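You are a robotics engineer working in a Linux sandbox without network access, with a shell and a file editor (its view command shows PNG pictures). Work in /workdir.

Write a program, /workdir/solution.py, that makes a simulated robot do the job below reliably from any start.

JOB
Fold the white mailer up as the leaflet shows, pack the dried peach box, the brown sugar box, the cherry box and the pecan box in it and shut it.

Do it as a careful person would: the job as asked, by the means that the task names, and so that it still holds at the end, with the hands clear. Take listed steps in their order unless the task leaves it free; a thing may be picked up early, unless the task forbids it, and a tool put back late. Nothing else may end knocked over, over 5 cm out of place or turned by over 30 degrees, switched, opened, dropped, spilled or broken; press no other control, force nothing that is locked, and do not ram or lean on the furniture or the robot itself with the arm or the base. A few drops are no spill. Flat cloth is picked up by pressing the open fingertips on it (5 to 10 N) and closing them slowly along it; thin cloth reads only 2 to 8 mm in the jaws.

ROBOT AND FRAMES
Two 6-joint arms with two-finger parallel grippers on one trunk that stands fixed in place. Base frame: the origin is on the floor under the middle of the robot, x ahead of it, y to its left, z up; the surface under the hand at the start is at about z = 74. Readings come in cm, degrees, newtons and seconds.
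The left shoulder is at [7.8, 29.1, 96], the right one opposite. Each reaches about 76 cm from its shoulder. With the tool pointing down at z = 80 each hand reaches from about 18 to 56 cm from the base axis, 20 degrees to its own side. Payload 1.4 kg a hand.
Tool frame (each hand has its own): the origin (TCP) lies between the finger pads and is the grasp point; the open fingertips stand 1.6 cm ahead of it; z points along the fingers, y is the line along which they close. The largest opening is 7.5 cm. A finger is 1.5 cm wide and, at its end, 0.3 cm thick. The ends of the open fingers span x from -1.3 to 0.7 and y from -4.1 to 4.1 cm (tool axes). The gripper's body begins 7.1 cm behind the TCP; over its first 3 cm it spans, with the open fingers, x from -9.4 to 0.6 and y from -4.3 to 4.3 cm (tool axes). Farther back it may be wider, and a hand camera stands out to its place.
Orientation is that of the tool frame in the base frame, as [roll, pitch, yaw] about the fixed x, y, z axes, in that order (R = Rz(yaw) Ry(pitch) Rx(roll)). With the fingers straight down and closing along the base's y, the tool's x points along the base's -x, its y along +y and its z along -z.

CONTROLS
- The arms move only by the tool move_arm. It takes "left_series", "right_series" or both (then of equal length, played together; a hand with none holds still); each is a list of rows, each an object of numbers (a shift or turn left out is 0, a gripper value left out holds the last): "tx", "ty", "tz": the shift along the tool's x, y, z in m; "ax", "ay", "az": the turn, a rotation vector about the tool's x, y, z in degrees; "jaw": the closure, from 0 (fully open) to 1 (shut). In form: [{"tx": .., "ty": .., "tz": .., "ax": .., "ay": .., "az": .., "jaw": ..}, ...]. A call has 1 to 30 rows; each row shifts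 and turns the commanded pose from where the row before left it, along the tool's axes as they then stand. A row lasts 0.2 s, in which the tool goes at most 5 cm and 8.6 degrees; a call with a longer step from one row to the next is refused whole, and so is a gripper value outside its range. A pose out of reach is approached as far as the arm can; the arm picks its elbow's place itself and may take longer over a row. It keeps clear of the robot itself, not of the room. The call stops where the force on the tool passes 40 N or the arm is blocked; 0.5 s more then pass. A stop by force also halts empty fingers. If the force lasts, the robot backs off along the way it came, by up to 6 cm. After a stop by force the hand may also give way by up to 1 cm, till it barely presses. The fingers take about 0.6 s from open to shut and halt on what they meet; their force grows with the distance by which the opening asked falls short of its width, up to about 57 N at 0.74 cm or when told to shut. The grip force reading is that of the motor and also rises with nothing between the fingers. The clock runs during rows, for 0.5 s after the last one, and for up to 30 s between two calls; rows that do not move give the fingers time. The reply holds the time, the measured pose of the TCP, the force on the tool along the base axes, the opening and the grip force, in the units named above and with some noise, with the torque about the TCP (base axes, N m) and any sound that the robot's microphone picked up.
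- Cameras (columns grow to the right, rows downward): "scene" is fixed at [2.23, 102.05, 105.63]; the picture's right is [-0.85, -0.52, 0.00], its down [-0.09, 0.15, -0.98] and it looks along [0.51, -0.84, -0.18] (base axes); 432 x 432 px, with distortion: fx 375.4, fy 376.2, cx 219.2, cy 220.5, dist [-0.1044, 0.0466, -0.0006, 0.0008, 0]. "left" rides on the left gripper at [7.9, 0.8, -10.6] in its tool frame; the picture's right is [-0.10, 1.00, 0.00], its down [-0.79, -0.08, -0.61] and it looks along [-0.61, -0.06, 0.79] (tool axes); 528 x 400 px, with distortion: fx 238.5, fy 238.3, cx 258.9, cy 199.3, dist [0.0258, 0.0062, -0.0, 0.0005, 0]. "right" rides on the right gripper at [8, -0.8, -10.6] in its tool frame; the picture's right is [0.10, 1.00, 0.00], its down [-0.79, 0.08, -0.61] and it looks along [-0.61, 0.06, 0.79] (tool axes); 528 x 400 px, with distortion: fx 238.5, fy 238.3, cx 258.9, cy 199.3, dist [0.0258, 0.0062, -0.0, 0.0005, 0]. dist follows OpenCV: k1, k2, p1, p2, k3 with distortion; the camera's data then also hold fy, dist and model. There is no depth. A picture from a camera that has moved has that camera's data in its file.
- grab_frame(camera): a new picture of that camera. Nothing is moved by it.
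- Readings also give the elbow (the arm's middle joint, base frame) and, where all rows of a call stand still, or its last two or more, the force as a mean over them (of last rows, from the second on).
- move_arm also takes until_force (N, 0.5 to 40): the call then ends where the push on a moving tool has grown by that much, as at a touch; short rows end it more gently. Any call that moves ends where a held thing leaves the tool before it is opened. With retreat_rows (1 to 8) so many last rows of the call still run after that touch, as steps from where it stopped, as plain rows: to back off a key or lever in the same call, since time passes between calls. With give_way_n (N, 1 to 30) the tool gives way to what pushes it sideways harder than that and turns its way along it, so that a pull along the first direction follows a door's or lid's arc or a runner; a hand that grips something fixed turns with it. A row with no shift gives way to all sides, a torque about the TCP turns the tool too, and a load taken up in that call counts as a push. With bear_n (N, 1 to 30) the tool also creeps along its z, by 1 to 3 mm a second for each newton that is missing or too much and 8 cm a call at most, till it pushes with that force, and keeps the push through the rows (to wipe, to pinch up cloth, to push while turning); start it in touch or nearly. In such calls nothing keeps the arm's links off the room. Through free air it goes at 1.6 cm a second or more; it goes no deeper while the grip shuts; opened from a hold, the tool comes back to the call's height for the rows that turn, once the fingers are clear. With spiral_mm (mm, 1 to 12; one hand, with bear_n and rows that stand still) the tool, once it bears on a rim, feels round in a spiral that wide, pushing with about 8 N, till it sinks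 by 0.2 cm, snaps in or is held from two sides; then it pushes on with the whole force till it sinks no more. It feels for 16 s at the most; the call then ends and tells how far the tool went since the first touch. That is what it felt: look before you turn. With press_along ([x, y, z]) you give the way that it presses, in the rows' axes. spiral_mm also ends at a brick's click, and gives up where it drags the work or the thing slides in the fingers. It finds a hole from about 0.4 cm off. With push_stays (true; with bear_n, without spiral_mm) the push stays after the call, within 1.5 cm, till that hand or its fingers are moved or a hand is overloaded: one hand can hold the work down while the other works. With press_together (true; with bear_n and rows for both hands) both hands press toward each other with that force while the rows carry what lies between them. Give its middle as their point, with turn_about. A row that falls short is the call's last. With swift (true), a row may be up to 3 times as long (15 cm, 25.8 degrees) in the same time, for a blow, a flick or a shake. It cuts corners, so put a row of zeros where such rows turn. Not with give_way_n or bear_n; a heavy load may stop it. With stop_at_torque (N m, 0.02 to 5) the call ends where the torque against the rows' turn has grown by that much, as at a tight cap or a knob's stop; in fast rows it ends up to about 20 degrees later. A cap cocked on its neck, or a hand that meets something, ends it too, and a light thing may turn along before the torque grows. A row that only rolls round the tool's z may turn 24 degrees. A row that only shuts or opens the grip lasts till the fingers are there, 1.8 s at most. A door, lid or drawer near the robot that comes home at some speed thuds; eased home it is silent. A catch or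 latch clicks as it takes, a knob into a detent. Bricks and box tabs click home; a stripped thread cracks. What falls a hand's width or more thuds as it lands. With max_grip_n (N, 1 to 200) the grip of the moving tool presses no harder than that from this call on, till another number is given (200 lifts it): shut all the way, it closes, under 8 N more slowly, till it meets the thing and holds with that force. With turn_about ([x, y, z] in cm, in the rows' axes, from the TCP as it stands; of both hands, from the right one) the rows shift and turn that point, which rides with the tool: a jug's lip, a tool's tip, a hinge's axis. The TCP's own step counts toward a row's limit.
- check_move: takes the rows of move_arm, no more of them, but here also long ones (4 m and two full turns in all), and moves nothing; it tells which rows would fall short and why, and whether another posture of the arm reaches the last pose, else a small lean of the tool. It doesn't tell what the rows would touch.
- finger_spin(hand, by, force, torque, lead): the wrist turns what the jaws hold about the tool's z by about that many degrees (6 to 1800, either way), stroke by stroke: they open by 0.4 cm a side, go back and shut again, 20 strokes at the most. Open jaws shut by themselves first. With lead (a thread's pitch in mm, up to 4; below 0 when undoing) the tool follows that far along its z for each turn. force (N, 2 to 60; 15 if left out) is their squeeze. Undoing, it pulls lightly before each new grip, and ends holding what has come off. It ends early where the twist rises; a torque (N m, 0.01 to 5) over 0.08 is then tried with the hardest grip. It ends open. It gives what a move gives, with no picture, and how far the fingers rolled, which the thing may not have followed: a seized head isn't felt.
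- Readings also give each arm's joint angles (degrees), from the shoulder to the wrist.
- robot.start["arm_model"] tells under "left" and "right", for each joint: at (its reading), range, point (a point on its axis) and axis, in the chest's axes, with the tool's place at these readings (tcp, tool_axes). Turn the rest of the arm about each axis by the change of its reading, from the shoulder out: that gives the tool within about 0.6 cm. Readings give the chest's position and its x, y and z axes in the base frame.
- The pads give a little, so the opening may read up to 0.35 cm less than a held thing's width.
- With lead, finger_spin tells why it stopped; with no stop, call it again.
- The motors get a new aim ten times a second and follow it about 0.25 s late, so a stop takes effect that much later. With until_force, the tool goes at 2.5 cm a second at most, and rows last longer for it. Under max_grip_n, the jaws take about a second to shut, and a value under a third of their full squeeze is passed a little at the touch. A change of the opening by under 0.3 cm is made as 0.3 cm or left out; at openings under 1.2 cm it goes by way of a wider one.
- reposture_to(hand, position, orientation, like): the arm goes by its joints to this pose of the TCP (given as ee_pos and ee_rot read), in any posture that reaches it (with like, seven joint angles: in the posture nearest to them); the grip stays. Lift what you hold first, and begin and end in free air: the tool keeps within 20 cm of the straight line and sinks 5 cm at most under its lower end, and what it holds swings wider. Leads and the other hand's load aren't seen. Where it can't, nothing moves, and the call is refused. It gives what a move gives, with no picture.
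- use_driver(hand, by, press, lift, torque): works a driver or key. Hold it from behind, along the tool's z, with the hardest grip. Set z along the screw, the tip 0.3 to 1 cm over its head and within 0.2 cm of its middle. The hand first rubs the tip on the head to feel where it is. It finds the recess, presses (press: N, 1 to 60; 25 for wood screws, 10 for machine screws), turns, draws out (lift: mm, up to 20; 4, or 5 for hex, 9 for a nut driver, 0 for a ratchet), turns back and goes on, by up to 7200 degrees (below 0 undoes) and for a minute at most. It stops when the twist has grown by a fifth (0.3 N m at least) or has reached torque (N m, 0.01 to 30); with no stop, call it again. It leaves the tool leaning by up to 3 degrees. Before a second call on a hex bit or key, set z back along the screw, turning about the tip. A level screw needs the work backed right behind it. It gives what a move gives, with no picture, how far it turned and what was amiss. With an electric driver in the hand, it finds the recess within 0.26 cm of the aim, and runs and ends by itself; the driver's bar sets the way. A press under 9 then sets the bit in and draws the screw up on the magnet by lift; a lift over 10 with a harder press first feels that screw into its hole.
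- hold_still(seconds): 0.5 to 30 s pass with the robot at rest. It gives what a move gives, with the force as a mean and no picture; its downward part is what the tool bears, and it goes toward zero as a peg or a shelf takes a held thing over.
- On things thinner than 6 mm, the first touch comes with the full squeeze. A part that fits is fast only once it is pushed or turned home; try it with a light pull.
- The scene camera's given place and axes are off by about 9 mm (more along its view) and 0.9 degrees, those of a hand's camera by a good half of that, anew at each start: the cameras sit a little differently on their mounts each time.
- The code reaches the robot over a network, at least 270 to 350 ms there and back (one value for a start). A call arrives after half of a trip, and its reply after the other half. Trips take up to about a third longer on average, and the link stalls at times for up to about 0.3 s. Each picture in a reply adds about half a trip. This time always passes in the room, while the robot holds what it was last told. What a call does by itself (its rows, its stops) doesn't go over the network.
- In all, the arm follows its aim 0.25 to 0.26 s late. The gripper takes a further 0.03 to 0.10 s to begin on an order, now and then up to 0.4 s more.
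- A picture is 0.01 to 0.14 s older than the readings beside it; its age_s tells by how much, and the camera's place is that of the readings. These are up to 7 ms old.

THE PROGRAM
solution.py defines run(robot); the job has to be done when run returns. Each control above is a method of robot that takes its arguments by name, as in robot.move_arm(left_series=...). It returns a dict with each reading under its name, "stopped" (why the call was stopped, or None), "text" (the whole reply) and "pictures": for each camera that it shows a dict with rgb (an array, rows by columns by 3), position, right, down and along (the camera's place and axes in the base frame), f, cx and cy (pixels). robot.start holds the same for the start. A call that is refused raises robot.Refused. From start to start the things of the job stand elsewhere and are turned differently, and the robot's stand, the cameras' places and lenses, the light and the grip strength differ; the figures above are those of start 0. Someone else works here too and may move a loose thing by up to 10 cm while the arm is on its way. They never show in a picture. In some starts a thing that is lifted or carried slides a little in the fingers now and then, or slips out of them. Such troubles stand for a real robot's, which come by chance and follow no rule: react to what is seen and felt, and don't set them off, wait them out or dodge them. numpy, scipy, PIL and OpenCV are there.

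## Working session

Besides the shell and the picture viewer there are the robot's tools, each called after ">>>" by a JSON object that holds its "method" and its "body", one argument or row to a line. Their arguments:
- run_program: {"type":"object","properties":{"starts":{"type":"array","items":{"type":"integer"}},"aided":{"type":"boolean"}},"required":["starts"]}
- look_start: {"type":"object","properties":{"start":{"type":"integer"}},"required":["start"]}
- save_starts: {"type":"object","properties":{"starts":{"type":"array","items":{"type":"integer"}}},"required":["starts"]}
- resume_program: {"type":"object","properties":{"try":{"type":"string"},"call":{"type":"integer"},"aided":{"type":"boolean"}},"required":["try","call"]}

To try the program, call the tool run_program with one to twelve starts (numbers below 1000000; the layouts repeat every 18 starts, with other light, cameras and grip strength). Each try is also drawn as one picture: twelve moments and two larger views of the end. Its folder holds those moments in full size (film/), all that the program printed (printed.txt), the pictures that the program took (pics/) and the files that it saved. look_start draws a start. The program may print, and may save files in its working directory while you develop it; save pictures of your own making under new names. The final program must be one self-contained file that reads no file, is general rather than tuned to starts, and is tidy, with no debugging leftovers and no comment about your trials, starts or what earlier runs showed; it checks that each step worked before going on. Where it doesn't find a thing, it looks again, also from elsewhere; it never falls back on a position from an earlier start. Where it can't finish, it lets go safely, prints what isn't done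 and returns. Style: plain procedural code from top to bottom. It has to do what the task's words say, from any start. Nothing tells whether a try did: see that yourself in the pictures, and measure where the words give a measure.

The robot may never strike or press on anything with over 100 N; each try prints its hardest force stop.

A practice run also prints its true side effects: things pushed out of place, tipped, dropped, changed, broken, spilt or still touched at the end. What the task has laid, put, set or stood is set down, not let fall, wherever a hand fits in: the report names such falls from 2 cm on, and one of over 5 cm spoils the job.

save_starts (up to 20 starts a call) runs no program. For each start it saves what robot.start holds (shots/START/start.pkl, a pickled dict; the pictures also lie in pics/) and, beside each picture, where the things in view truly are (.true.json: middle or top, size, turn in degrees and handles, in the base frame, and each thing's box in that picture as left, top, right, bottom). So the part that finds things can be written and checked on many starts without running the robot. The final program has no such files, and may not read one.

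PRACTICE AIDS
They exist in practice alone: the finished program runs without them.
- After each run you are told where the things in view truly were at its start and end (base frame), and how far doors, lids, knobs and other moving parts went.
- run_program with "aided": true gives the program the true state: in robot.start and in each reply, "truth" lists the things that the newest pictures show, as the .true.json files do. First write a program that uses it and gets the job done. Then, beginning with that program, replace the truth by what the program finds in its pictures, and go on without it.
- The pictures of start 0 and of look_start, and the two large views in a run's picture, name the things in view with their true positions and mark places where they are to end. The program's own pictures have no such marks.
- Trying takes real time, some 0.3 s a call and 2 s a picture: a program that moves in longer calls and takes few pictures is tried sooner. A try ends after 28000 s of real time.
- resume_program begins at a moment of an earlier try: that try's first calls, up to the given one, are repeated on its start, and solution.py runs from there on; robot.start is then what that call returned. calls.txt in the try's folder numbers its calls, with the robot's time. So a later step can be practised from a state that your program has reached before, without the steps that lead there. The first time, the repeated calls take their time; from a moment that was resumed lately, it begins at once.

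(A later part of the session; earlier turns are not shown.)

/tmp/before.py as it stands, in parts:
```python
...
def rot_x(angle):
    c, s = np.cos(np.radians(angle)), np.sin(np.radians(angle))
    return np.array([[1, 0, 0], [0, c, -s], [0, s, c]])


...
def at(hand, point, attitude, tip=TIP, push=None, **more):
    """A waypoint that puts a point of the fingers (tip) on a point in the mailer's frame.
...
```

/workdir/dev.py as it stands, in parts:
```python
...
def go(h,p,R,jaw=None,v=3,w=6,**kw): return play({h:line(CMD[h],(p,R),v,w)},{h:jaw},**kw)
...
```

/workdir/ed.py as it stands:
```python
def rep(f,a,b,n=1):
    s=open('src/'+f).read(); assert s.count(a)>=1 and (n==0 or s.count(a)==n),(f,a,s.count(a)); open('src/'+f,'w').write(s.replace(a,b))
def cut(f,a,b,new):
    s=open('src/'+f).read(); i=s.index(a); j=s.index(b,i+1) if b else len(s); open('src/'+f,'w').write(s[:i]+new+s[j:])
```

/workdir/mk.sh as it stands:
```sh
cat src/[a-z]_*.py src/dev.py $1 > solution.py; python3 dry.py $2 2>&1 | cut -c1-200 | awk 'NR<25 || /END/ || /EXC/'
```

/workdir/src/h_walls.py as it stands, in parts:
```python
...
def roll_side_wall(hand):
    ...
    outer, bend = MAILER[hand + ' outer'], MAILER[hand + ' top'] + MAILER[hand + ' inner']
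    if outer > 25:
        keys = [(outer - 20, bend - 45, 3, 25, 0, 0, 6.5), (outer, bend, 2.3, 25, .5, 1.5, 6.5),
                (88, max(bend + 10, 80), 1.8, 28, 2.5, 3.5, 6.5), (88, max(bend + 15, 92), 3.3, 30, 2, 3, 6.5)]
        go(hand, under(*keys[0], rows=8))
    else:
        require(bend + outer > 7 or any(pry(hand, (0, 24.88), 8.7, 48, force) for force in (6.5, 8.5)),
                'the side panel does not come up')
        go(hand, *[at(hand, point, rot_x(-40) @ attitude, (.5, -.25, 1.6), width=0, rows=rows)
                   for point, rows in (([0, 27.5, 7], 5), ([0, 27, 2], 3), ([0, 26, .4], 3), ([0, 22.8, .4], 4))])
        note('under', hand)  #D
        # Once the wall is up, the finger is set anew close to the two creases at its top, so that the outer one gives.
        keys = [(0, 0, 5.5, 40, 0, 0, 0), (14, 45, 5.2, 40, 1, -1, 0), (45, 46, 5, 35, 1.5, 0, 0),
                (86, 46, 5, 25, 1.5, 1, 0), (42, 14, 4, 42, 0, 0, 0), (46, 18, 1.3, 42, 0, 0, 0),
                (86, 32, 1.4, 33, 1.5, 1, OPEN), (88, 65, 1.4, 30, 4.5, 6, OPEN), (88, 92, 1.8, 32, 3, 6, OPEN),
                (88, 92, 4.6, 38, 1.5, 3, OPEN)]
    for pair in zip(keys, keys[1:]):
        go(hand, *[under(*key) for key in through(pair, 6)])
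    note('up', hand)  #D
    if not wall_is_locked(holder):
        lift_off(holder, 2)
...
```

```bash
cd /workdir; cat src/c_mailer.py src/e_goods.py src/f_handling.py src/i_pack.py src/k_job.py
```

```text
# ---------------------------------------------------------------- the mailer
# Its frame lies in the middle of its floor, on the table, with x toward the lid and y to the left.

HALF = .14  # half the card's thickness
DEPTH, WIDTH, HEIGHT, LID, FLAP = 6.15, 9.83, 7.3, 12.0, 6.67  # depth and width count from the middle


def panel_table():
    """For each panel: the panel that it hangs on, a point and the axis of its crease, and its outline when flat."""
    def both_sides(points):
        return points + [(x, -y) for x, y in points[::-1]]

    def both_ends(points):
        return points + [(-x, y) for x, y in points[::-1]]

    notch = [(-12.7, -.7), (-12.43, 0), (-12.7, .7)]
    flap = [(25.45, 8.27), (29.82, 8.27), (30.97, 7.96), (31.81, 7.12), (32.12, 5.97)]
    table = {'floor': (None, (0, 0), (1, 0), both_sides([(-6.15, 9.83), (6.15, 9.83)])),
             'front': ('floor', (-6.15, 0), (0, 1), both_sides([(-13.43, 1), (-13.43, 9.5), (-6.15, 9.5)]) + notch),
             'back': ('floor', (6.15, 0), (0, -1), both_sides([(6.15, 9.5), (13.45, 9.5)])),
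             'lid': ('back', (13.45, 0), (0, -1), both_sides([(13.45, 8.8), (25.45, 8.8)])),
             'flap': ('lid', (25.45, 0), (0, -1), both_sides(flap))}
    ear = [(6.4, 9.5), (6.4, 14.85), (6.8, 15.22), (11.65, 15.22), (13.03, 12.75), (13.2, 9.5)]
    inner = [(5.87, 17.82), (5.6, 24.88), (4.3, 24.88), (4.2, 25.2), (2.2, 25.2), (2.1, 24.88)]
    wing = [(13.75, 8.66), (13.85, 9.8), (14.25, 10.9), (15, 12), (16, 13.05), (17.2, 14.1), (18.7, 15.11),
            (22.5, 15.11), (24.75, 8.66)]
    for side, sign in SIDE.items():
        for name, parent, outline in (('front ear', 'front', [(-x, y) for x, y in ear]),
                                      ('back ear', 'back', ear),
                                      ('outer', 'floor', both_ends([(6.29, 9.83), (6.29, 17.13)])),
                                      ('top', side + ' outer', both_ends([(6.1, 17.13), (5.87, 17.82)])),
                                      ('inner', side + ' top', both_ends(inner)),
                                      ('wing', 'lid', wing)):
            outline = [(x, sign * y) for x, y in outline]
            table[f'{side} {name}'] = (parent, outline[0], (sign, 0), outline)
    return table


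PANELS = panel_table()
MAILER = dict.fromkeys(['x', 'y', 'yaw', *PANELS], 0.0)  # where it lies, and the angle of each crease


def frame(state):
    return np.array([state['x'], state['y'], TABLE]), rot_z(state['yaw'])


def panel_poses(state):
    """Shifts and rotations that take each panel from the flat blank to where it is."""
    origin, rotation = frame(state)
    poses = {None: (origin + HALF * UP, rotation)}
    for name, (parent, crease, axis, _) in PANELS.items():
        fold = rot_x(axis[0] * state[name]) if axis[0] else rot_y(axis[1] * state[name])
        crease = np.array([*crease, 0.0])
        shift, rotation = poses[parent]
        poses[name] = shift + rotation @ (crease - fold @ crease), rotation @ fold
    return np.array([poses[name][0] for name in PANELS]), np.array([poses[name][1] for name in PANELS])


def base_push(hand, push):
    """Turns a force, or a force and a torque, from the mailer's frame into the robot's."""
    push, axes = np.r_[push, np.zeros(6)], frame(MAILER)[1] @ mirror(hand)
    return np.r_[axes @ push[:3], SIDE[hand] * axes @ push[3:6]]


def at(hand, point, attitude, tip=TIP, push=None, **more):
    """A waypoint that puts a point of the fingers (tip) on a point in the mailer's frame.

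    The attitude is the hand's turn from pointing straight down. All is written for the left hand.
    """
    origin, axes = frame(MAILER)
    axes = axes @ mirror(hand)
    rotation = axes @ attitude @ DOWN @ mirror(hand)
    position = origin + axes @ point - rotation @ mirror(hand) @ tip
    return way((position, rotation), push=None if push is None else base_push(hand, push), **more)


def press(hand, push, rows=3):
    return way(push=base_push(hand, push), rows=rows)


def where(hand, tip=TIP):
    """Where a point of the fingers is now, in the terms of at()."""
    origin, axes = frame(MAILER)
    position, rotation = present_pose(hand)
    return mirror(hand) @ axes.T @ (position + rotation @ mirror(hand) @ tip - origin)


def leaning(pitch=0, roll=0, spin=0):
    """An attitude: the hand spun about itself, then leant out to its own side (roll) and toward the robot (pitch)."""
    return rot_y(-pitch) @ rot_x(-roll) @ rot_z(spin)


def over_table(hand, x, y, z, pitch, roll, spin, **more):
    """A waypoint in the robot's frame, written for the left hand, with z counted from the table."""
    rotation = mirror(hand) @ leaning(pitch, roll, spin) @ DOWN @ mirror(hand)
    return way((mirror(hand) @ [x, y, TABLE + z], rotation), **more)


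# ---------------------------------------------------------------- finding the boxes

LARGE, SMALL = (8.0, 5.2, 2.4), (6.8, 4.6, 2.1)
# The size of each box, and the hues between which the rim round its label lies.
GOODS = {'dried peach box': (LARGE, (17, 35)), 'brown sugar box': (LARGE, (17, 35)),
         'cherry box': (SMALL, (-12, 17)), 'pecan box': (SMALL, (35, 110))}
PLACES = {}  # x, y and yaw of each box, as last seen
RIM, LABEL = .2, .75  # how far from the edge of a box's top they are looked for


def rim_colour(view, size, place, top):
    """The hue and the vividness of a box's rim against its label, in terms that glare changes little."""
    def colours(inset):
        points = ring * np.divide(size, 2) - inset * np.trunc(ring)
        pixels = project(view, points @ rot_z(place[2]).T + [*place[:2], TABLE + top])
        return np.array([sample(view.rgb[..., i], pixels) + 1 for i in range(3)])

    ring = np.array([(a, b, 0) for s in (1, -1) for t in np.linspace(-.7, .7, 8) for a, b in ((s, t), (t, s))])
    red, green, blue = np.median(colours(RIM), 1) / np.percentile(colours(LABEL), 75, 1)
    return np.degrees(np.arctan2(green - blue, red - blue)), np.hypot(green - blue, red - blue) / max(1 - blue, .05)


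def spot_labels(view, size, near, radius, base):
    """Light rectangles in a darker rim that fit the top of a box: their contrast, size, x, y and yaw."""
    step, turn = (.2, 5) if radius > 3 else (.1, 2)
    reach = int((radius + 5) / step)
    grid = np.dstack([*np.mgrid[-reach:reach + 1, -reach:reach + 1] * step, np.zeros((2 * reach + 1,) * 2)])
    pixels = project(view, grid + [*near[:2], TABLE + base + size[2]])
    plan = np.dstack([np.log(sample(view.rgb[..., 2], pixels) + 8), sample(view.free, pixels)])
    found = []
    for yaw in range(0, 180, turn):
        image = cv2.warpAffine(plan, cv2.getRotationMatrix2D((reach, reach), -yaw, 1), plan.shape[:2])
        sides = []
        for axis in (0, 1):
            length = int(.36 * size[1 - axis] / step) * 2 + 1
            strips = cv2.blur(image, (1, length) if axis else (length, 1))
            for sign in (1, -1):
                label, rim = (np.roll(strips, sign * round((size[axis] / 2 - inset) / step), axis)
                              for inset in (LABEL, RIM))
                sides.append((label[..., 0] - rim[..., 0]) * (rim[..., 1] > .9))
        scores = (4 / np.sum(1 / np.maximum(sides, .01), axis=0) * (norm(grid) < radius)).astype(np.float32)
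        for line, column in np.argwhere((scores > .35) & (scores == cv2.dilate(scores, np.ones((21, 21))))):
            found.append((scores[line, column], size, *(near[:2] + (rot_z(yaw) @ grid[line, column])[:2]), yaw))
    return found


def spot_boxes(view, near, radius, base=0.0):
    """The boxes that lie within a radius, at a height."""
    seen, spots = [], []
    labels = spot_labels(view, LARGE, near, radius, base) + spot_labels(view, SMALL, near, radius, base)
    for rough in sorted(labels, reverse=True):
        if any(norm(np.subtract(rough[2:4], spot)) < 4 for spot in spots):
            continue
        spots.append(rough[2:4])
        exact = [max(spot_labels(view, size, rough[2:], 1, base), default=rough) for size in (SMALL, LARGE)]
        for score, size, *place in exact:
            hue, vividness = rim_colour(view, size, place, base + size[2])
            kinds = [kind for kind in GOODS.values() if kind[0] == size and kind[1][0] < hue < kind[1][1]]
            if kinds and vividness > .1 and score > .7 * max(exact)[0]:
                seen.append(SimpleNamespace(score=score, kind=kinds[0], place=np.array(place), vividness=vividness))
                break
    return seen


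def match_boxes(seen, names):
    """Gives each name the clearest box of its kind that is still free. Of two alike, the first is the more vivid."""
    found = {}
    for kind in {GOODS[name] for name in names}:
        wanted, chosen = [name for name in names if GOODS[name] == kind], []
        taken = [place for name, place in PLACES.items() if GOODS[name] == kind and name not in names]
        for box in sorted(seen, key=lambda each: -each.score):
            if box.kind == kind and all(norm(box.place[:2] - place[:2]) > 4.5 for place in taken):
                chosen.append(box)
                taken.append(box.place)
        found.update(zip(wanted, sorted(chosen[:len(wanted)], key=lambda each: -each.vividness)))
    return found


# ---------------------------------------------------------------- handling the boxes

SURVEY_POSES = [(42, 42, 26, 5, 0, -90), (46, 18, 26, 15, 0, -90), (42, 30, 24, 25, 0, 0), (38, 42, 20, 10, 0, 0),
                (34, 30, 22, 0, -15, -60), (44, 16, 22, 35, 0, 0), (30, 18, 24, 0, 0, -90)]
GRIP_HEIGHT, GRIP_FORCE = .9, 15
EASY = 6  # the least ease of a grip
PACKING_PITCH = {LARGE: 20, SMALL: 2}  # so that the hand fits into the mailer


def require(condition, complaint):
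    if not condition:
        raise Trouble(complaint)


def survey(names):
    """Looks over the table from one pose after another, until the named boxes are seen clearly."""
    seen = []
    for pose in SURVEY_POSES:
        move({hand: swing(hand, over_table(hand, *pose, width=0)) for hand in HANDS})
        for hand in HANDS:
            seen += spot_boxes(photograph(hand), (47, 27 * SIDE[hand]), 34)
        found = match_boxes(seen, names)
        if sum(box.score > .6 for box in found.values()) == len(names):
            break
    for name in names:
        require(name in found, f'the {name} is not to be seen')
        PLACES[name] = found[name].place


def hand_for(name):
    return 'left' if PLACES[name][1] > 0 else 'right'


def grip_pose(place, pitch, lift=0.0):
    rotation = rot_z(place[2]) @ leaning(pitch) @ DOWN
    return np.array([*place[:2], TABLE + GRIP_HEIGHT + lift]) - rotation @ TIP, rotation


def ease(hand, place, pitch):
    """How far a grip keeps the joints from their limits and the hand from the trunk."""
    poses = [grip_pose(place, pitch, lift) for lift in (0, 10)]
    corners = poses[0][0] + np.array([(11, 2, -13), (11, -2, -13), (-9.4, 4, -8), (-9.4, -4, -8)]) @ poses[0][1].T
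    return min(*(margin(hand, pose) for pose in poses), 3 * (corners[:, 0].min() - TRUNK + .5))


def choose_grip(hand, place, pitches):
    """The first pitch, with the better of the two yaws, at which a hand reaches a box well. None if there is none."""
    for pitch in pitches:
        spare, yaw = max((ease(hand, [*place[:2], yaw], pitch), yaw) for yaw in (place[2], place[2] + 180))
        if spare > EASY:
            return yaw, pitch
    return None


def look_at_box(hand, name, base=0.0):
    """Looks from the hand's present pose, and if need be from beside it. Returns how far the box has moved."""
    (position, rotation), seen = ARM[hand].pose, []
    for lean in (0, 14, -14):
        go(hand, way((position + rotation @ [0, .15 * lean, -.2 * abs(lean)], rotation @ rot_x(lean))), way(rows=1))
        seen += spot_boxes(photograph(hand), PLACES[name], 13, base)
        box = match_boxes(seen, [name]).get(name)
        box and box.score > .7 or note(f'see {name[:6]} {box and box.score}')  #D
        if box and box.score > .5:
            break
    require(box, f'the {name} is not where it was')
    moved, PLACES[name] = norm(box.place[:2] - PLACES[name][:2]), box.place
    moved > 3 and note(f'see {name[:6]} moved {moved:.1f}')  #D
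    return moved


def pull_closer(hand, name):
    """Hooks the shut fingers over a box that lies too far off, and draws it toward the shoulder."""
    def hook(beyond, height, **more):
        x, y, yaw = PLACES[name]
        outward = rot_z(np.degrees(np.arctan2(y - shoulder(hand)[1], x - shoulder(hand)[0])))
        rotation = outward @ mirror(hand) @ leaning(52, 0, -90) @ DOWN @ mirror(hand)
        edge = .5 / max(abs(outward[:, 0] @ rot_z(yaw)) / GOODS[name][0])
        point = [x, y, TABLE + height] + outward[:, 0] * (edge + beyond)
        return way((point - rotation @ [-1, 0, 1.6], rotation), **more)

    go(hand, *swing(hand, hook(-14, 10, width=0)))
    look_at_box(hand, name)
    go(hand, hook(2, 10, pace=1.5))
    go(hand, hook(2, 1, pace=1), hook(-13, 1, pace=1), hook(-12, 5), hook(-24, 11))
    PLACES[name][:2] += (hook(-13, 0).pose[0] - hook(2, 0).pose[0])[:2]
    look_at_box(hand, name)


def label_offset(hand, name, base=0.0):
    """How far a box under or between the fingers is seen to lie from their tips. None if it is not there."""
    view = photograph(hand)
    view.free[:] = 1
    position, rotation = view.hands[hand][0]
    tips = position + rotation @ TIP
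    labels = spot_labels(view, GOODS[name][0], tips, 2.5, base)
    note(f'held {name[:3]} ' + (f'{max(labels)[0]:.2f} ' + fmt((max(labels)[2:4] - tips[:2]) @ rotation[:2, :2]) if labels else 'none') + fmt((DEV.truth.get(name, tips)[:2] - tips[:2]) @ rotation[:2, :2]))  #D
    return np.r_[max(labels)[2:4] - tips[:2], 0] if labels else None


def reach_round(hand, name, yaw, pitch):
    """Lowers the open fingers round a box, watching it on the way. Returns whether it has stayed where it was."""
    go(hand, *swing(hand, way(grip_pose([*PLACES[name][:2], yaw], pitch, 7), OPEN)))
    if look_at_box(hand, name) > 3:
        return False
    place = [*PLACES[name][:2], yaw + (PLACES[name][2] - yaw + 90) % 180 - 90]
    for lift in (2.5, 0):
        go(hand, way(grip_pose(place, pitch, lift), GOODS[name][0][1] + 2, rows=4), way(rows=1))
        offset = label_offset(hand, name)
        if offset is None or norm(offset) > 1.5:
            go(hand, way(grip_pose(place, pitch, 7)))
            return False
    return True


def pick_up(name, pitches):
    """Grips a box across its width. Returns the hand and the pitch that it took."""
    for _ in range(TRIES):
        hand = hand_for(name)
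        grip = choose_grip(hand, PLACES[name], pitches)
        if grip is None:
            require(norm(PLACES[name][:2] - shoulder(hand)[:2]) > 40, f'the {name} lies too close to be gripped')
            pull_closer(hand, name)
        elif reach_round(hand, name, *grip):
            carry(hand, name, way(width=0, rows=6), max_grip_n=GRIP_FORCE)
            carry(hand, name, rise(hand, 1.5))
            return hand, grip[1]
    raise Trouble(f'the {name} cannot be reached')


def carry(hand, name, *ways, **options):
    """Moves a hand that is to hold a box at the end."""
    go(hand, *ways, **options)
    require(abs(opening(hand) + .1 - GOODS[name][0][1]) < .45, f'the {name} is not in the hand')


def set_down(hand, name, pose):
    """Lowers a box until it bears on what is under it, and lets go."""
    carry(hand, name, way((pose[0] + 1.5 * UP, pose[1]), pace=1.5))
    go(hand, way(pose, pace=.4), press(hand, -2 * UP))
    let_go(hand, GOODS[name][0][1] + .7)
    go(hand, rise(hand, 10), max_grip_n=200)


def is_parked(name):
    x, y, _ = place = PLACES[name]
    return abs(y) > 36.5 and x < 53 and choose_grip(hand_for(name), place, [PACKING_PITCH[GOODS[name][0]]]) is not None


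def parking_place(name, pitch):
    """A free place beside the room that the folding takes, where the box can be set down and picked up again."""
    def crowding(place):
        boxes = min(norm(place[:2] - other[:2]) for each, other in PLACES.items() if each != name)
        card = norm(place[:2] - outline[:, :2]).min()
        detour = abs(place[1]) + .4 * abs(place[0] - (46 if size == LARGE else 34)) + abs(place[2]) / 10
        return 10 * max(11 - boxes, 0) + 10 * max(6 - card, 0) + detour

    hand, size, (origin, axes) = hand_for(name), GOODS[name][0], frame(MAILER)
    outline = origin + blank_outline()[0] @ axes.T
    places = np.mgrid[28:51, 39:49, -60:1:30].reshape(3, -1).T * [1.0, SIDE[hand], SIDE[hand]]
    return next(place for place in sorted(places, key=crowding)
                if min(ease(hand, place, pitch), ease(hand, place, PACKING_PITCH[size])) > EASY + 5)


def park(name):
    hand, pitch = pick_up(name, (2, 20, 32, -12) if PLACES[name][0] < 52 else (20, 32))
    goal = parking_place(name, pitch)
    carry(hand, name, rise(hand, 2.5))
    carry(hand, name, *swing(hand, way(grip_pose(goal, pitch, 4))))
    PLACES[name] = goal
    set_down(hand, name, grip_pose(goal, pitch))
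    look_at_box(hand, name)


# ---------------------------------------------------------------- packing

def in_mailer(name):
    """Where a box is in the mailer's frame."""
    origin, axes = frame(MAILER)
    return (PLACES[name][:2] - origin[:2]) @ axes[:2, :2]


def is_packed(name):
    return (abs(in_mailer(name)) < [DEPTH - 1.5, WIDTH - 2]).all()


def pack(name):
    """Lays a large box on the mailer's floor, or a small one on a large one, on the side that is still free."""
    def slot(lift):
        point = [.5 * (size == LARGE), 3.3 * side * SIDE[hand], base + GRIP_HEIGHT + lift]
        return at(hand, point, leaning(pitch), pace=2)

    size = GOODS[name][0]
    base = 2 * HALF + (LARGE[2] if size == SMALL else 0)
    if choose_grip(hand_for(name), PLACES[name], [PACKING_PITCH[size]]) is None:
        park(name)
    hand, pitch = pick_up(name, [PACKING_PITCH[size]])
    taken = [np.sign(in_mailer(each)[1]) for each in GOODS if GOODS[each][0] == size and is_packed(each)]
    side = -taken[0] if taken else SIDE[hand]
    carry(hand, name, rise(hand, 1.5))
    carry(hand, name, *swing(hand, at(hand, [-2, 22, 4], leaning(pitch))))
    carry(hand, name, at(hand, [-1.5, 19, 11], leaning(pitch)), slot(10 - base))
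    PLACES[name] = np.array([*(slot(0).pose[0] + slot(0).pose[1] @ TIP)[:2], MAILER['yaw']])
    offset = label_offset(hand, name, where(hand)[2] - GRIP_HEIGHT)
    slid = 0 if offset is None else np.clip(offset, -1.5, 1.5) * [.7, 0, 0]
    carry(hand, name, way((slot(9.5 - base).pose[0] - slid, slot(0).pose[1]), rows=2))
    set_down(hand, name, (slot(0).pose[0] - slid, slot(0).pose[1]))
    look_at_box(hand, name, base)
    note('put ' + fmt(in_mailer(name)) + fmt(DEV.truth.get(name, [])))  #D
    look()


# ---------------------------------------------------------------- the job

def free_hands():
    """Sets down a box that is still held, lets go of everything and takes the hands clear."""
    for hand, arm in ARM.items():
        let_go(hand, arm.width)
        for _ in range(20):
            if arm.width == 0 and opening(hand) > 4 and where(hand)[2] > GRIP_HEIGHT + .3 and felt_force(hand)[2] > -4:
                go(hand, rise(hand, -.7))
        let_go(hand, min(opening(hand) + 2.5, OPEN) if opening(hand) > .08 else 0)
    for hand in HANDS:
        with suppress(Trouble):
            go(hand, back_off(hand, 3))
    withdraw()
    with suppress(LINK.robot.Refused):
        regain_commands()


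def achieve(goal, is_done, step, *arguments, look_again=look):
    """Repeats a step until what is seen shows that it has worked."""
    for _ in range(TRIES):
        if is_done(*arguments):
            return
        try:
            step(*arguments)
            require(is_done(*arguments), 'the pictures show that it has not worked')
        except (Trouble, LINK.robot.Refused) as trouble:
            print(f'While trying to {goal}: {trouble}')
            note(f'TROUBLE {trouble}'[:70] + ' ' + '>'.join(f'{x.name}:{x.lineno}' for x in traceback.extract_tb(trouble.__traceback__)[1:4]))  #D
            free_hands()
            look_again()
    if not is_done(*arguments):
        raise Unfinished(f'failed to {goal}')


def set_boxes_aside():
    PLACES.clear()
    achieve('find the boxes', lambda: len(PLACES) == len(GOODS), lambda: survey(GOODS), look_again=stand_aside)
    for name in sorted(GOODS, key=lambda each: PLACES[each][0]):
        achieve(f'set the {name} aside', is_parked, park, name, look_again=lambda: survey([name]))


def make_room():
    achieve('find the flat mailer', lambda: MAILER['x'] > 0, calibrate, look_again=stand_aside)
    set_boxes_aside()
    snap('parked')  #D


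def fold_mailer():
    def look_around():
        set_boxes_aside()
        look()

    steps = [('raise the back wall', back_wall_is_up, raise_back_wall),
             ('raise the front wall', front_wall_is_up, raise_front_wall)]
    for hand in HANDS:
        steps += [(f'fold the {hand} ears in', ears_are_in, fold_ears, hand),
                  (f'lock the {hand} wall', wall_is_locked, roll_side_wall, hand)]
    for step in steps:
        achieve(*step, look_again=look_around)


def pack_boxes():
    for name in GOODS:
        achieve(f'pack the {name}', is_packed, pack, name, look_again=lambda: (look(), survey([name])))


def shut_mailer():
    achieve('fold the wings in', wings_are_in, fold_wings)
    achieve('crease the flap', lambda: MAILER['flap'] > 17, crease_flap)
    achieve('tuck the flap in', flap_is_in, tuck_flap)
    achieve('press the lid shut', lid_is_shut, press_lid)


def run(robot):
    connect(robot)
    stages = [('clear the room for folding', make_room), ('fold the mailer', fold_mailer),
              ('pack the boxes', pack_boxes), ('shut the mailer', shut_mailer)]
    for i, (_, stage) in enumerate(stages):
        try:
            stage()
        except (Unfinished, Trouble, robot.Refused) as reason:
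            print(f'Stopped: {reason}. Not done: ' + ', '.join(goal for goal, _ in stages[i:]) + '.')
            note(f'UNFINISHED {reason}')  #D
            with suppress(Trouble, robot.Refused):
                free_hands()
            return
    print('The mailer is folded, packed and shut.')
    note('DONE')  #D
```

```bash
cd /workdir; export OMP_NUM_THREADS=1; cp -r src old/src_103; python3 - <<'E'
from ed import *
rep('h_walls.py', """        go(hand, *[at(hand, point, rot_x(-40) @ attitude, (.5, -.25, 1.6), width=0, rows=rows)
                   for point, rows in (([0, 27.5, 7], 5), ([0, 27, 2], 3), ([0, 26, .4], 3), ([0, 22.8, .4], 4))])
""", """        go(hand, *[at(hand, [0, y, z], rot_x(-40) @ attitude, (.5, -.25, 1.6), width=0, rows=rows)
                   for y, z, rows in ((27.5, 7, 5), (27, 2, 3), (26, .4, 3), (23.5, .4, 3), (22.9, 1.4, 2))])
""")
rep('h_walls.py', "keys = [(0, 0, 5.5, 40, 0, 0, 0), (14, 45", "keys = [(2, 8, 5.3, 40, 0, 0, 0), (14, 45")
E
sh mk.sh x0.py | grep -v FAR | tail -5; cat src/dev.py; cat x0.py; cat o.sh
```

```text
The mailer is folded, packed and shut.
SLAB make_room:1787>set_boxes_aside:1782>park:972>set_down:940>carry:934 4.0 right 1
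SLAB make_room:1787>set_boxes_aside:1782>park:972>set_down:941 3.0 right 6
END real 10 cpu 10 738


# ================= development only
import pickle, copy, traceback, time
np.set_printoptions(precision=2, suppress=True, linewidth=200)
DEV = SimpleNamespace(out=[], views=[], snaps={}, calls=0, truth={}, shown={}, dry=False, q={}, log=[])
SHORT = {'front': 'F', 'back': 'B', 'lid': 'L', 'flap': 'T'}; LONG = {'front wall': 'front', 'back wall': 'back', 'lid': 'lid', 'tuck flap': 'flap'}
for s_ in HANDS:
    for n_, m_, a_ in (('front ear', 'front ear', 'fe'), ('back ear', 'back ear', 'be'), ('outer wall', 'outer', 'O'), ('wall top', 'top', 't'), ('inner wall', 'inner', 'I'), ('lid wing', 'wing', 'W')):
        SHORT[f'{s_} {m_}'] = s_[0] + a_; LONG[f'{s_} {n_}'] = f'{s_} {m_}'
def take_truth(r):
    t = r.get('truth') or []; t = t if isinstance(t, list) else t['things']; T = {x['name'].replace('white mailer ', ''): x for x in t}; out = {}
    for n, x in T.items():
        if n in LONG: out[LONG[n]] = x['now']
        if n.endswith(' box'): out[n] = (*x['centre'], x['yaw'], x['tilt'])
    for n, off, turn in (('left outer wall', (0, 9.83, 0), 0), ('right outer wall', (0, -9.83, 0), 180), ('front wall', (-6.15, 0, 0), -90), ('back wall', (6.15, 0, 0), 90)):
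        if n in T:
            y = (np.degrees(np.arctan2(T[n]['axis'][1], T[n]['axis'][0])) + turn + 180) % 360 - 180; c = T[n]['pivot'] - rot_z(y) @ off; out.update(x=c[0], y=c[1], yaw=y, z=c[2])
    if 'white mailer' in T: m = T['white mailer']; out.update(x=m['centre'][0], y=m['centre'][1], z=m['centre'][2]); out.setdefault('yaw', m['yaw'] + 90)
    DEV.fresh = out; DEV.truth.update(out)
class Spy:
    def __init__(s, robot): s.robot = robot; s.start = robot.start; s.Refused = robot.Refused; take_truth(robot.start)
    def __getattr__(s, n):
        def f(**k):
            r = getattr(s.robot, n)(**k); DEV.calls += 1; take_truth(r); DEV.heard = getattr(DEV, 'heard', '') + ' '.join(l for l in r.get('text', '').splitlines() if 'heard' in l)
            DEV.log.append((DEV.calls, n, {a: b for a, b in r.items() if a not in ('pictures', 'truth')}, dict(DEV.fresh), {h: dict(vars(ARM[h])) for h in HANDS}, state())); return r
        return f
def fmt(v, d=1): return '(' + ' '.join(f'{x:.{d}f}' for x in v) + ')'
def note(s, *hs):
    T = DEV.truth; M = frame(MAILER)[1]
    for n, a in SHORT.items():
        if abs(T.get(n, 0) - DEV.shown.get(n, 0)) > (.9 if len(a) == 1 else 2.5): s += f' {a}={T[n]:.0f}'; DEV.shown[n] = T[n]
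    if 'x' in T:
        m = np.array([T['x'], T['y'], T['z'] - 74.1, T['yaw'] / 5])
        if abs(m - DEV.shown.get('m', 0)).max() > .25: s += ' M' + fmt(m * [1, 1, 1, 5]); DEV.shown['m'] = m
    for h in hs: s += f" {h[0]}{fmt(where(h))} e{fmt(mirror(h) @ M.T @ (present_pose(h)[0] - ARM[h].pose[0]))} F{fmt(mirror(h) @ M.T @ felt_force(h), 0)}" + (f' w{opening(h)}' if opening(h) > .05 else '')
    DEV.out.append(f"{DEV.calls} {s} {getattr(DEV, 'heard', '')}"); DEV.heard = ''
def state(): return copy.deepcopy({k: globals()[k] for k in ('MAILER', 'PLACES', 'PACKED', 'LOCKED') if k in globals()})
def snap(name): DEV.snaps[DEV.calls] = copy.deepcopy(({h: vars(ARM[h]) for h in HANDS}, state())); note('== ' + name)
def dev_view(hand, picture, readings):
    DEV.views.append(dict(call=DEV.calls, hand=hand, picture=picture, readings=readings, truth=dict(DEV.truth), fresh=dict(DEV.fresh), mailer=dict(MAILER)))
def dev_joints(hand, joints, pose): DEV.q[hand] = joints; DEV.dry and DEV.dry.joints(hand, joints, pose)
def dev_tracks(tracks): DEV.dry and DEV.dry.tracks(tracks)
def restore(robot):
    import glob
    key = lambda r: (list(r.get('left_ee_pos', [])), list(r.get('right_ee_pos', [])))
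    for f in sorted(glob.glob('/workdir/runs/*/calls.pkl'))[::-1]:
        L = pickle.load(open(f, 'rb')); m = [e[0] for e in L['log'] if abs(e[2].get('t', -9) - robot.start['t']) < .3 and np.abs(np.subtract(key(e[2]), key(robot.start))).max() < .06] if L['cam'] == L['cam'] else []
        if m: break
    call = m[0]; DEV.log = [e for e in L['log'] if e[0] <= call]
    later = [c for c in L['snaps'] if c >= call and all(e[1] == 'grab_frame' for e in L['log'] if call < e[0] <= c)]
    arm, more = L['snaps'][later[0]] if later else ({h: dict(DEV.log[-1][4][h], command=L['log'][len(DEV.log)][4][h]['command']) for h in HANDS}, DEV.log[-1][5])
    DEV.snaps = {c: s for c, s in L['snaps'].items() if c < call}; DEV.snaps[call] = copy.deepcopy((arm, more))
    for h in HANDS: vars(ARM[h]).update(arm[h]); DEV.q[h] = inverse(h, ARM[h].command)
    LINK.robot = robot; LINK.reply = [e[2] for e in DEV.log if 'left_ee_pos' in e[2]][-1]; DEV.calls = call
    for e in DEV.log: DEV.truth.update(e[3])
    globals().update(more); note('from ' + f.split('/')[-2])
real_run = globals().get('run')
def run(robot):
    t0 = time.time(), time.process_time()
    try: (globals().get('main') or real_run)(Spy(robot))
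    except Exception as e:
        DEV.out.append(f'EXC {DEV.calls} {repr(e)[:200]} ' + '>'.join(f'{x.name}:{x.lineno}' for x in traceback.extract_tb(e.__traceback__)[1:]))
    DEV.out.append(f'END real {time.time() - t0[0]:.0f} cpu {time.process_time() - t0[1]:.0f}')
    if DEV.dry: return
    pickle.dump(dict(views=DEV.views, snaps=DEV.snaps, log=DEV.log, arm={h: vars(ARM[h]) for h in HANDS}), open('log.pkl', 'wb')); pickle.dump(dict(snaps=DEV.snaps, log=DEV.log, cam=0), open('calls.pkl', 'wb')); open('o.txt', 'w').write('\n'.join(DEV.out) + '\n')
def dev_look(expected):
    if DEV.dry: return
    if not hasattr(DEV, 'gauge'):
        e = [e for e in DEV.log if e[5]['MAILER']['x']][0]; t = {}; [t.update(x[3]) for x in DEV.log if x[0] <= e[0]]; DEV.gauge = {k: e[5]['MAILER'][k] - t.get(k, 0) for k in ('x', 'y', 'yaw')}
    w = traceback.extract_stack()[-3].name; DEV.views[-1]['look'] = dict(expected=expected, gauge=DEV.gauge, where=w); T = DEV.truth
    if DEV.fresh:
        d = [MAILER[k] - T[k] - DEV.gauge[k] for k in ('x', 'y', 'yaw')]
        bad = ([fmt(d)] if abs(np.array(d) / [.45, .45, 1.5]).max() > 1 else []) + [f'{a}{MAILER[k] - T.get(k, 0):+.0f}' for k, a in SHORT.items() if a[1:] not in ('t', 'I') and abs(MAILER[k] - T.get(k, 0)) > (2.5 if a in 'FBL' else 5 if a == 'T' else 9)]
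        if bad: w += ' [look ' + ' '.join(bad) + ']'
    else: DEV.truth.update(MAILER, z=74.1)
    snap(w)
n=$(ls /workdir/runs | tail -1 | cut -c1-3); for d in /workdir/runs/${n}_*; do echo "# $d" | cut -c17-; cat $d/o.txt; done
```

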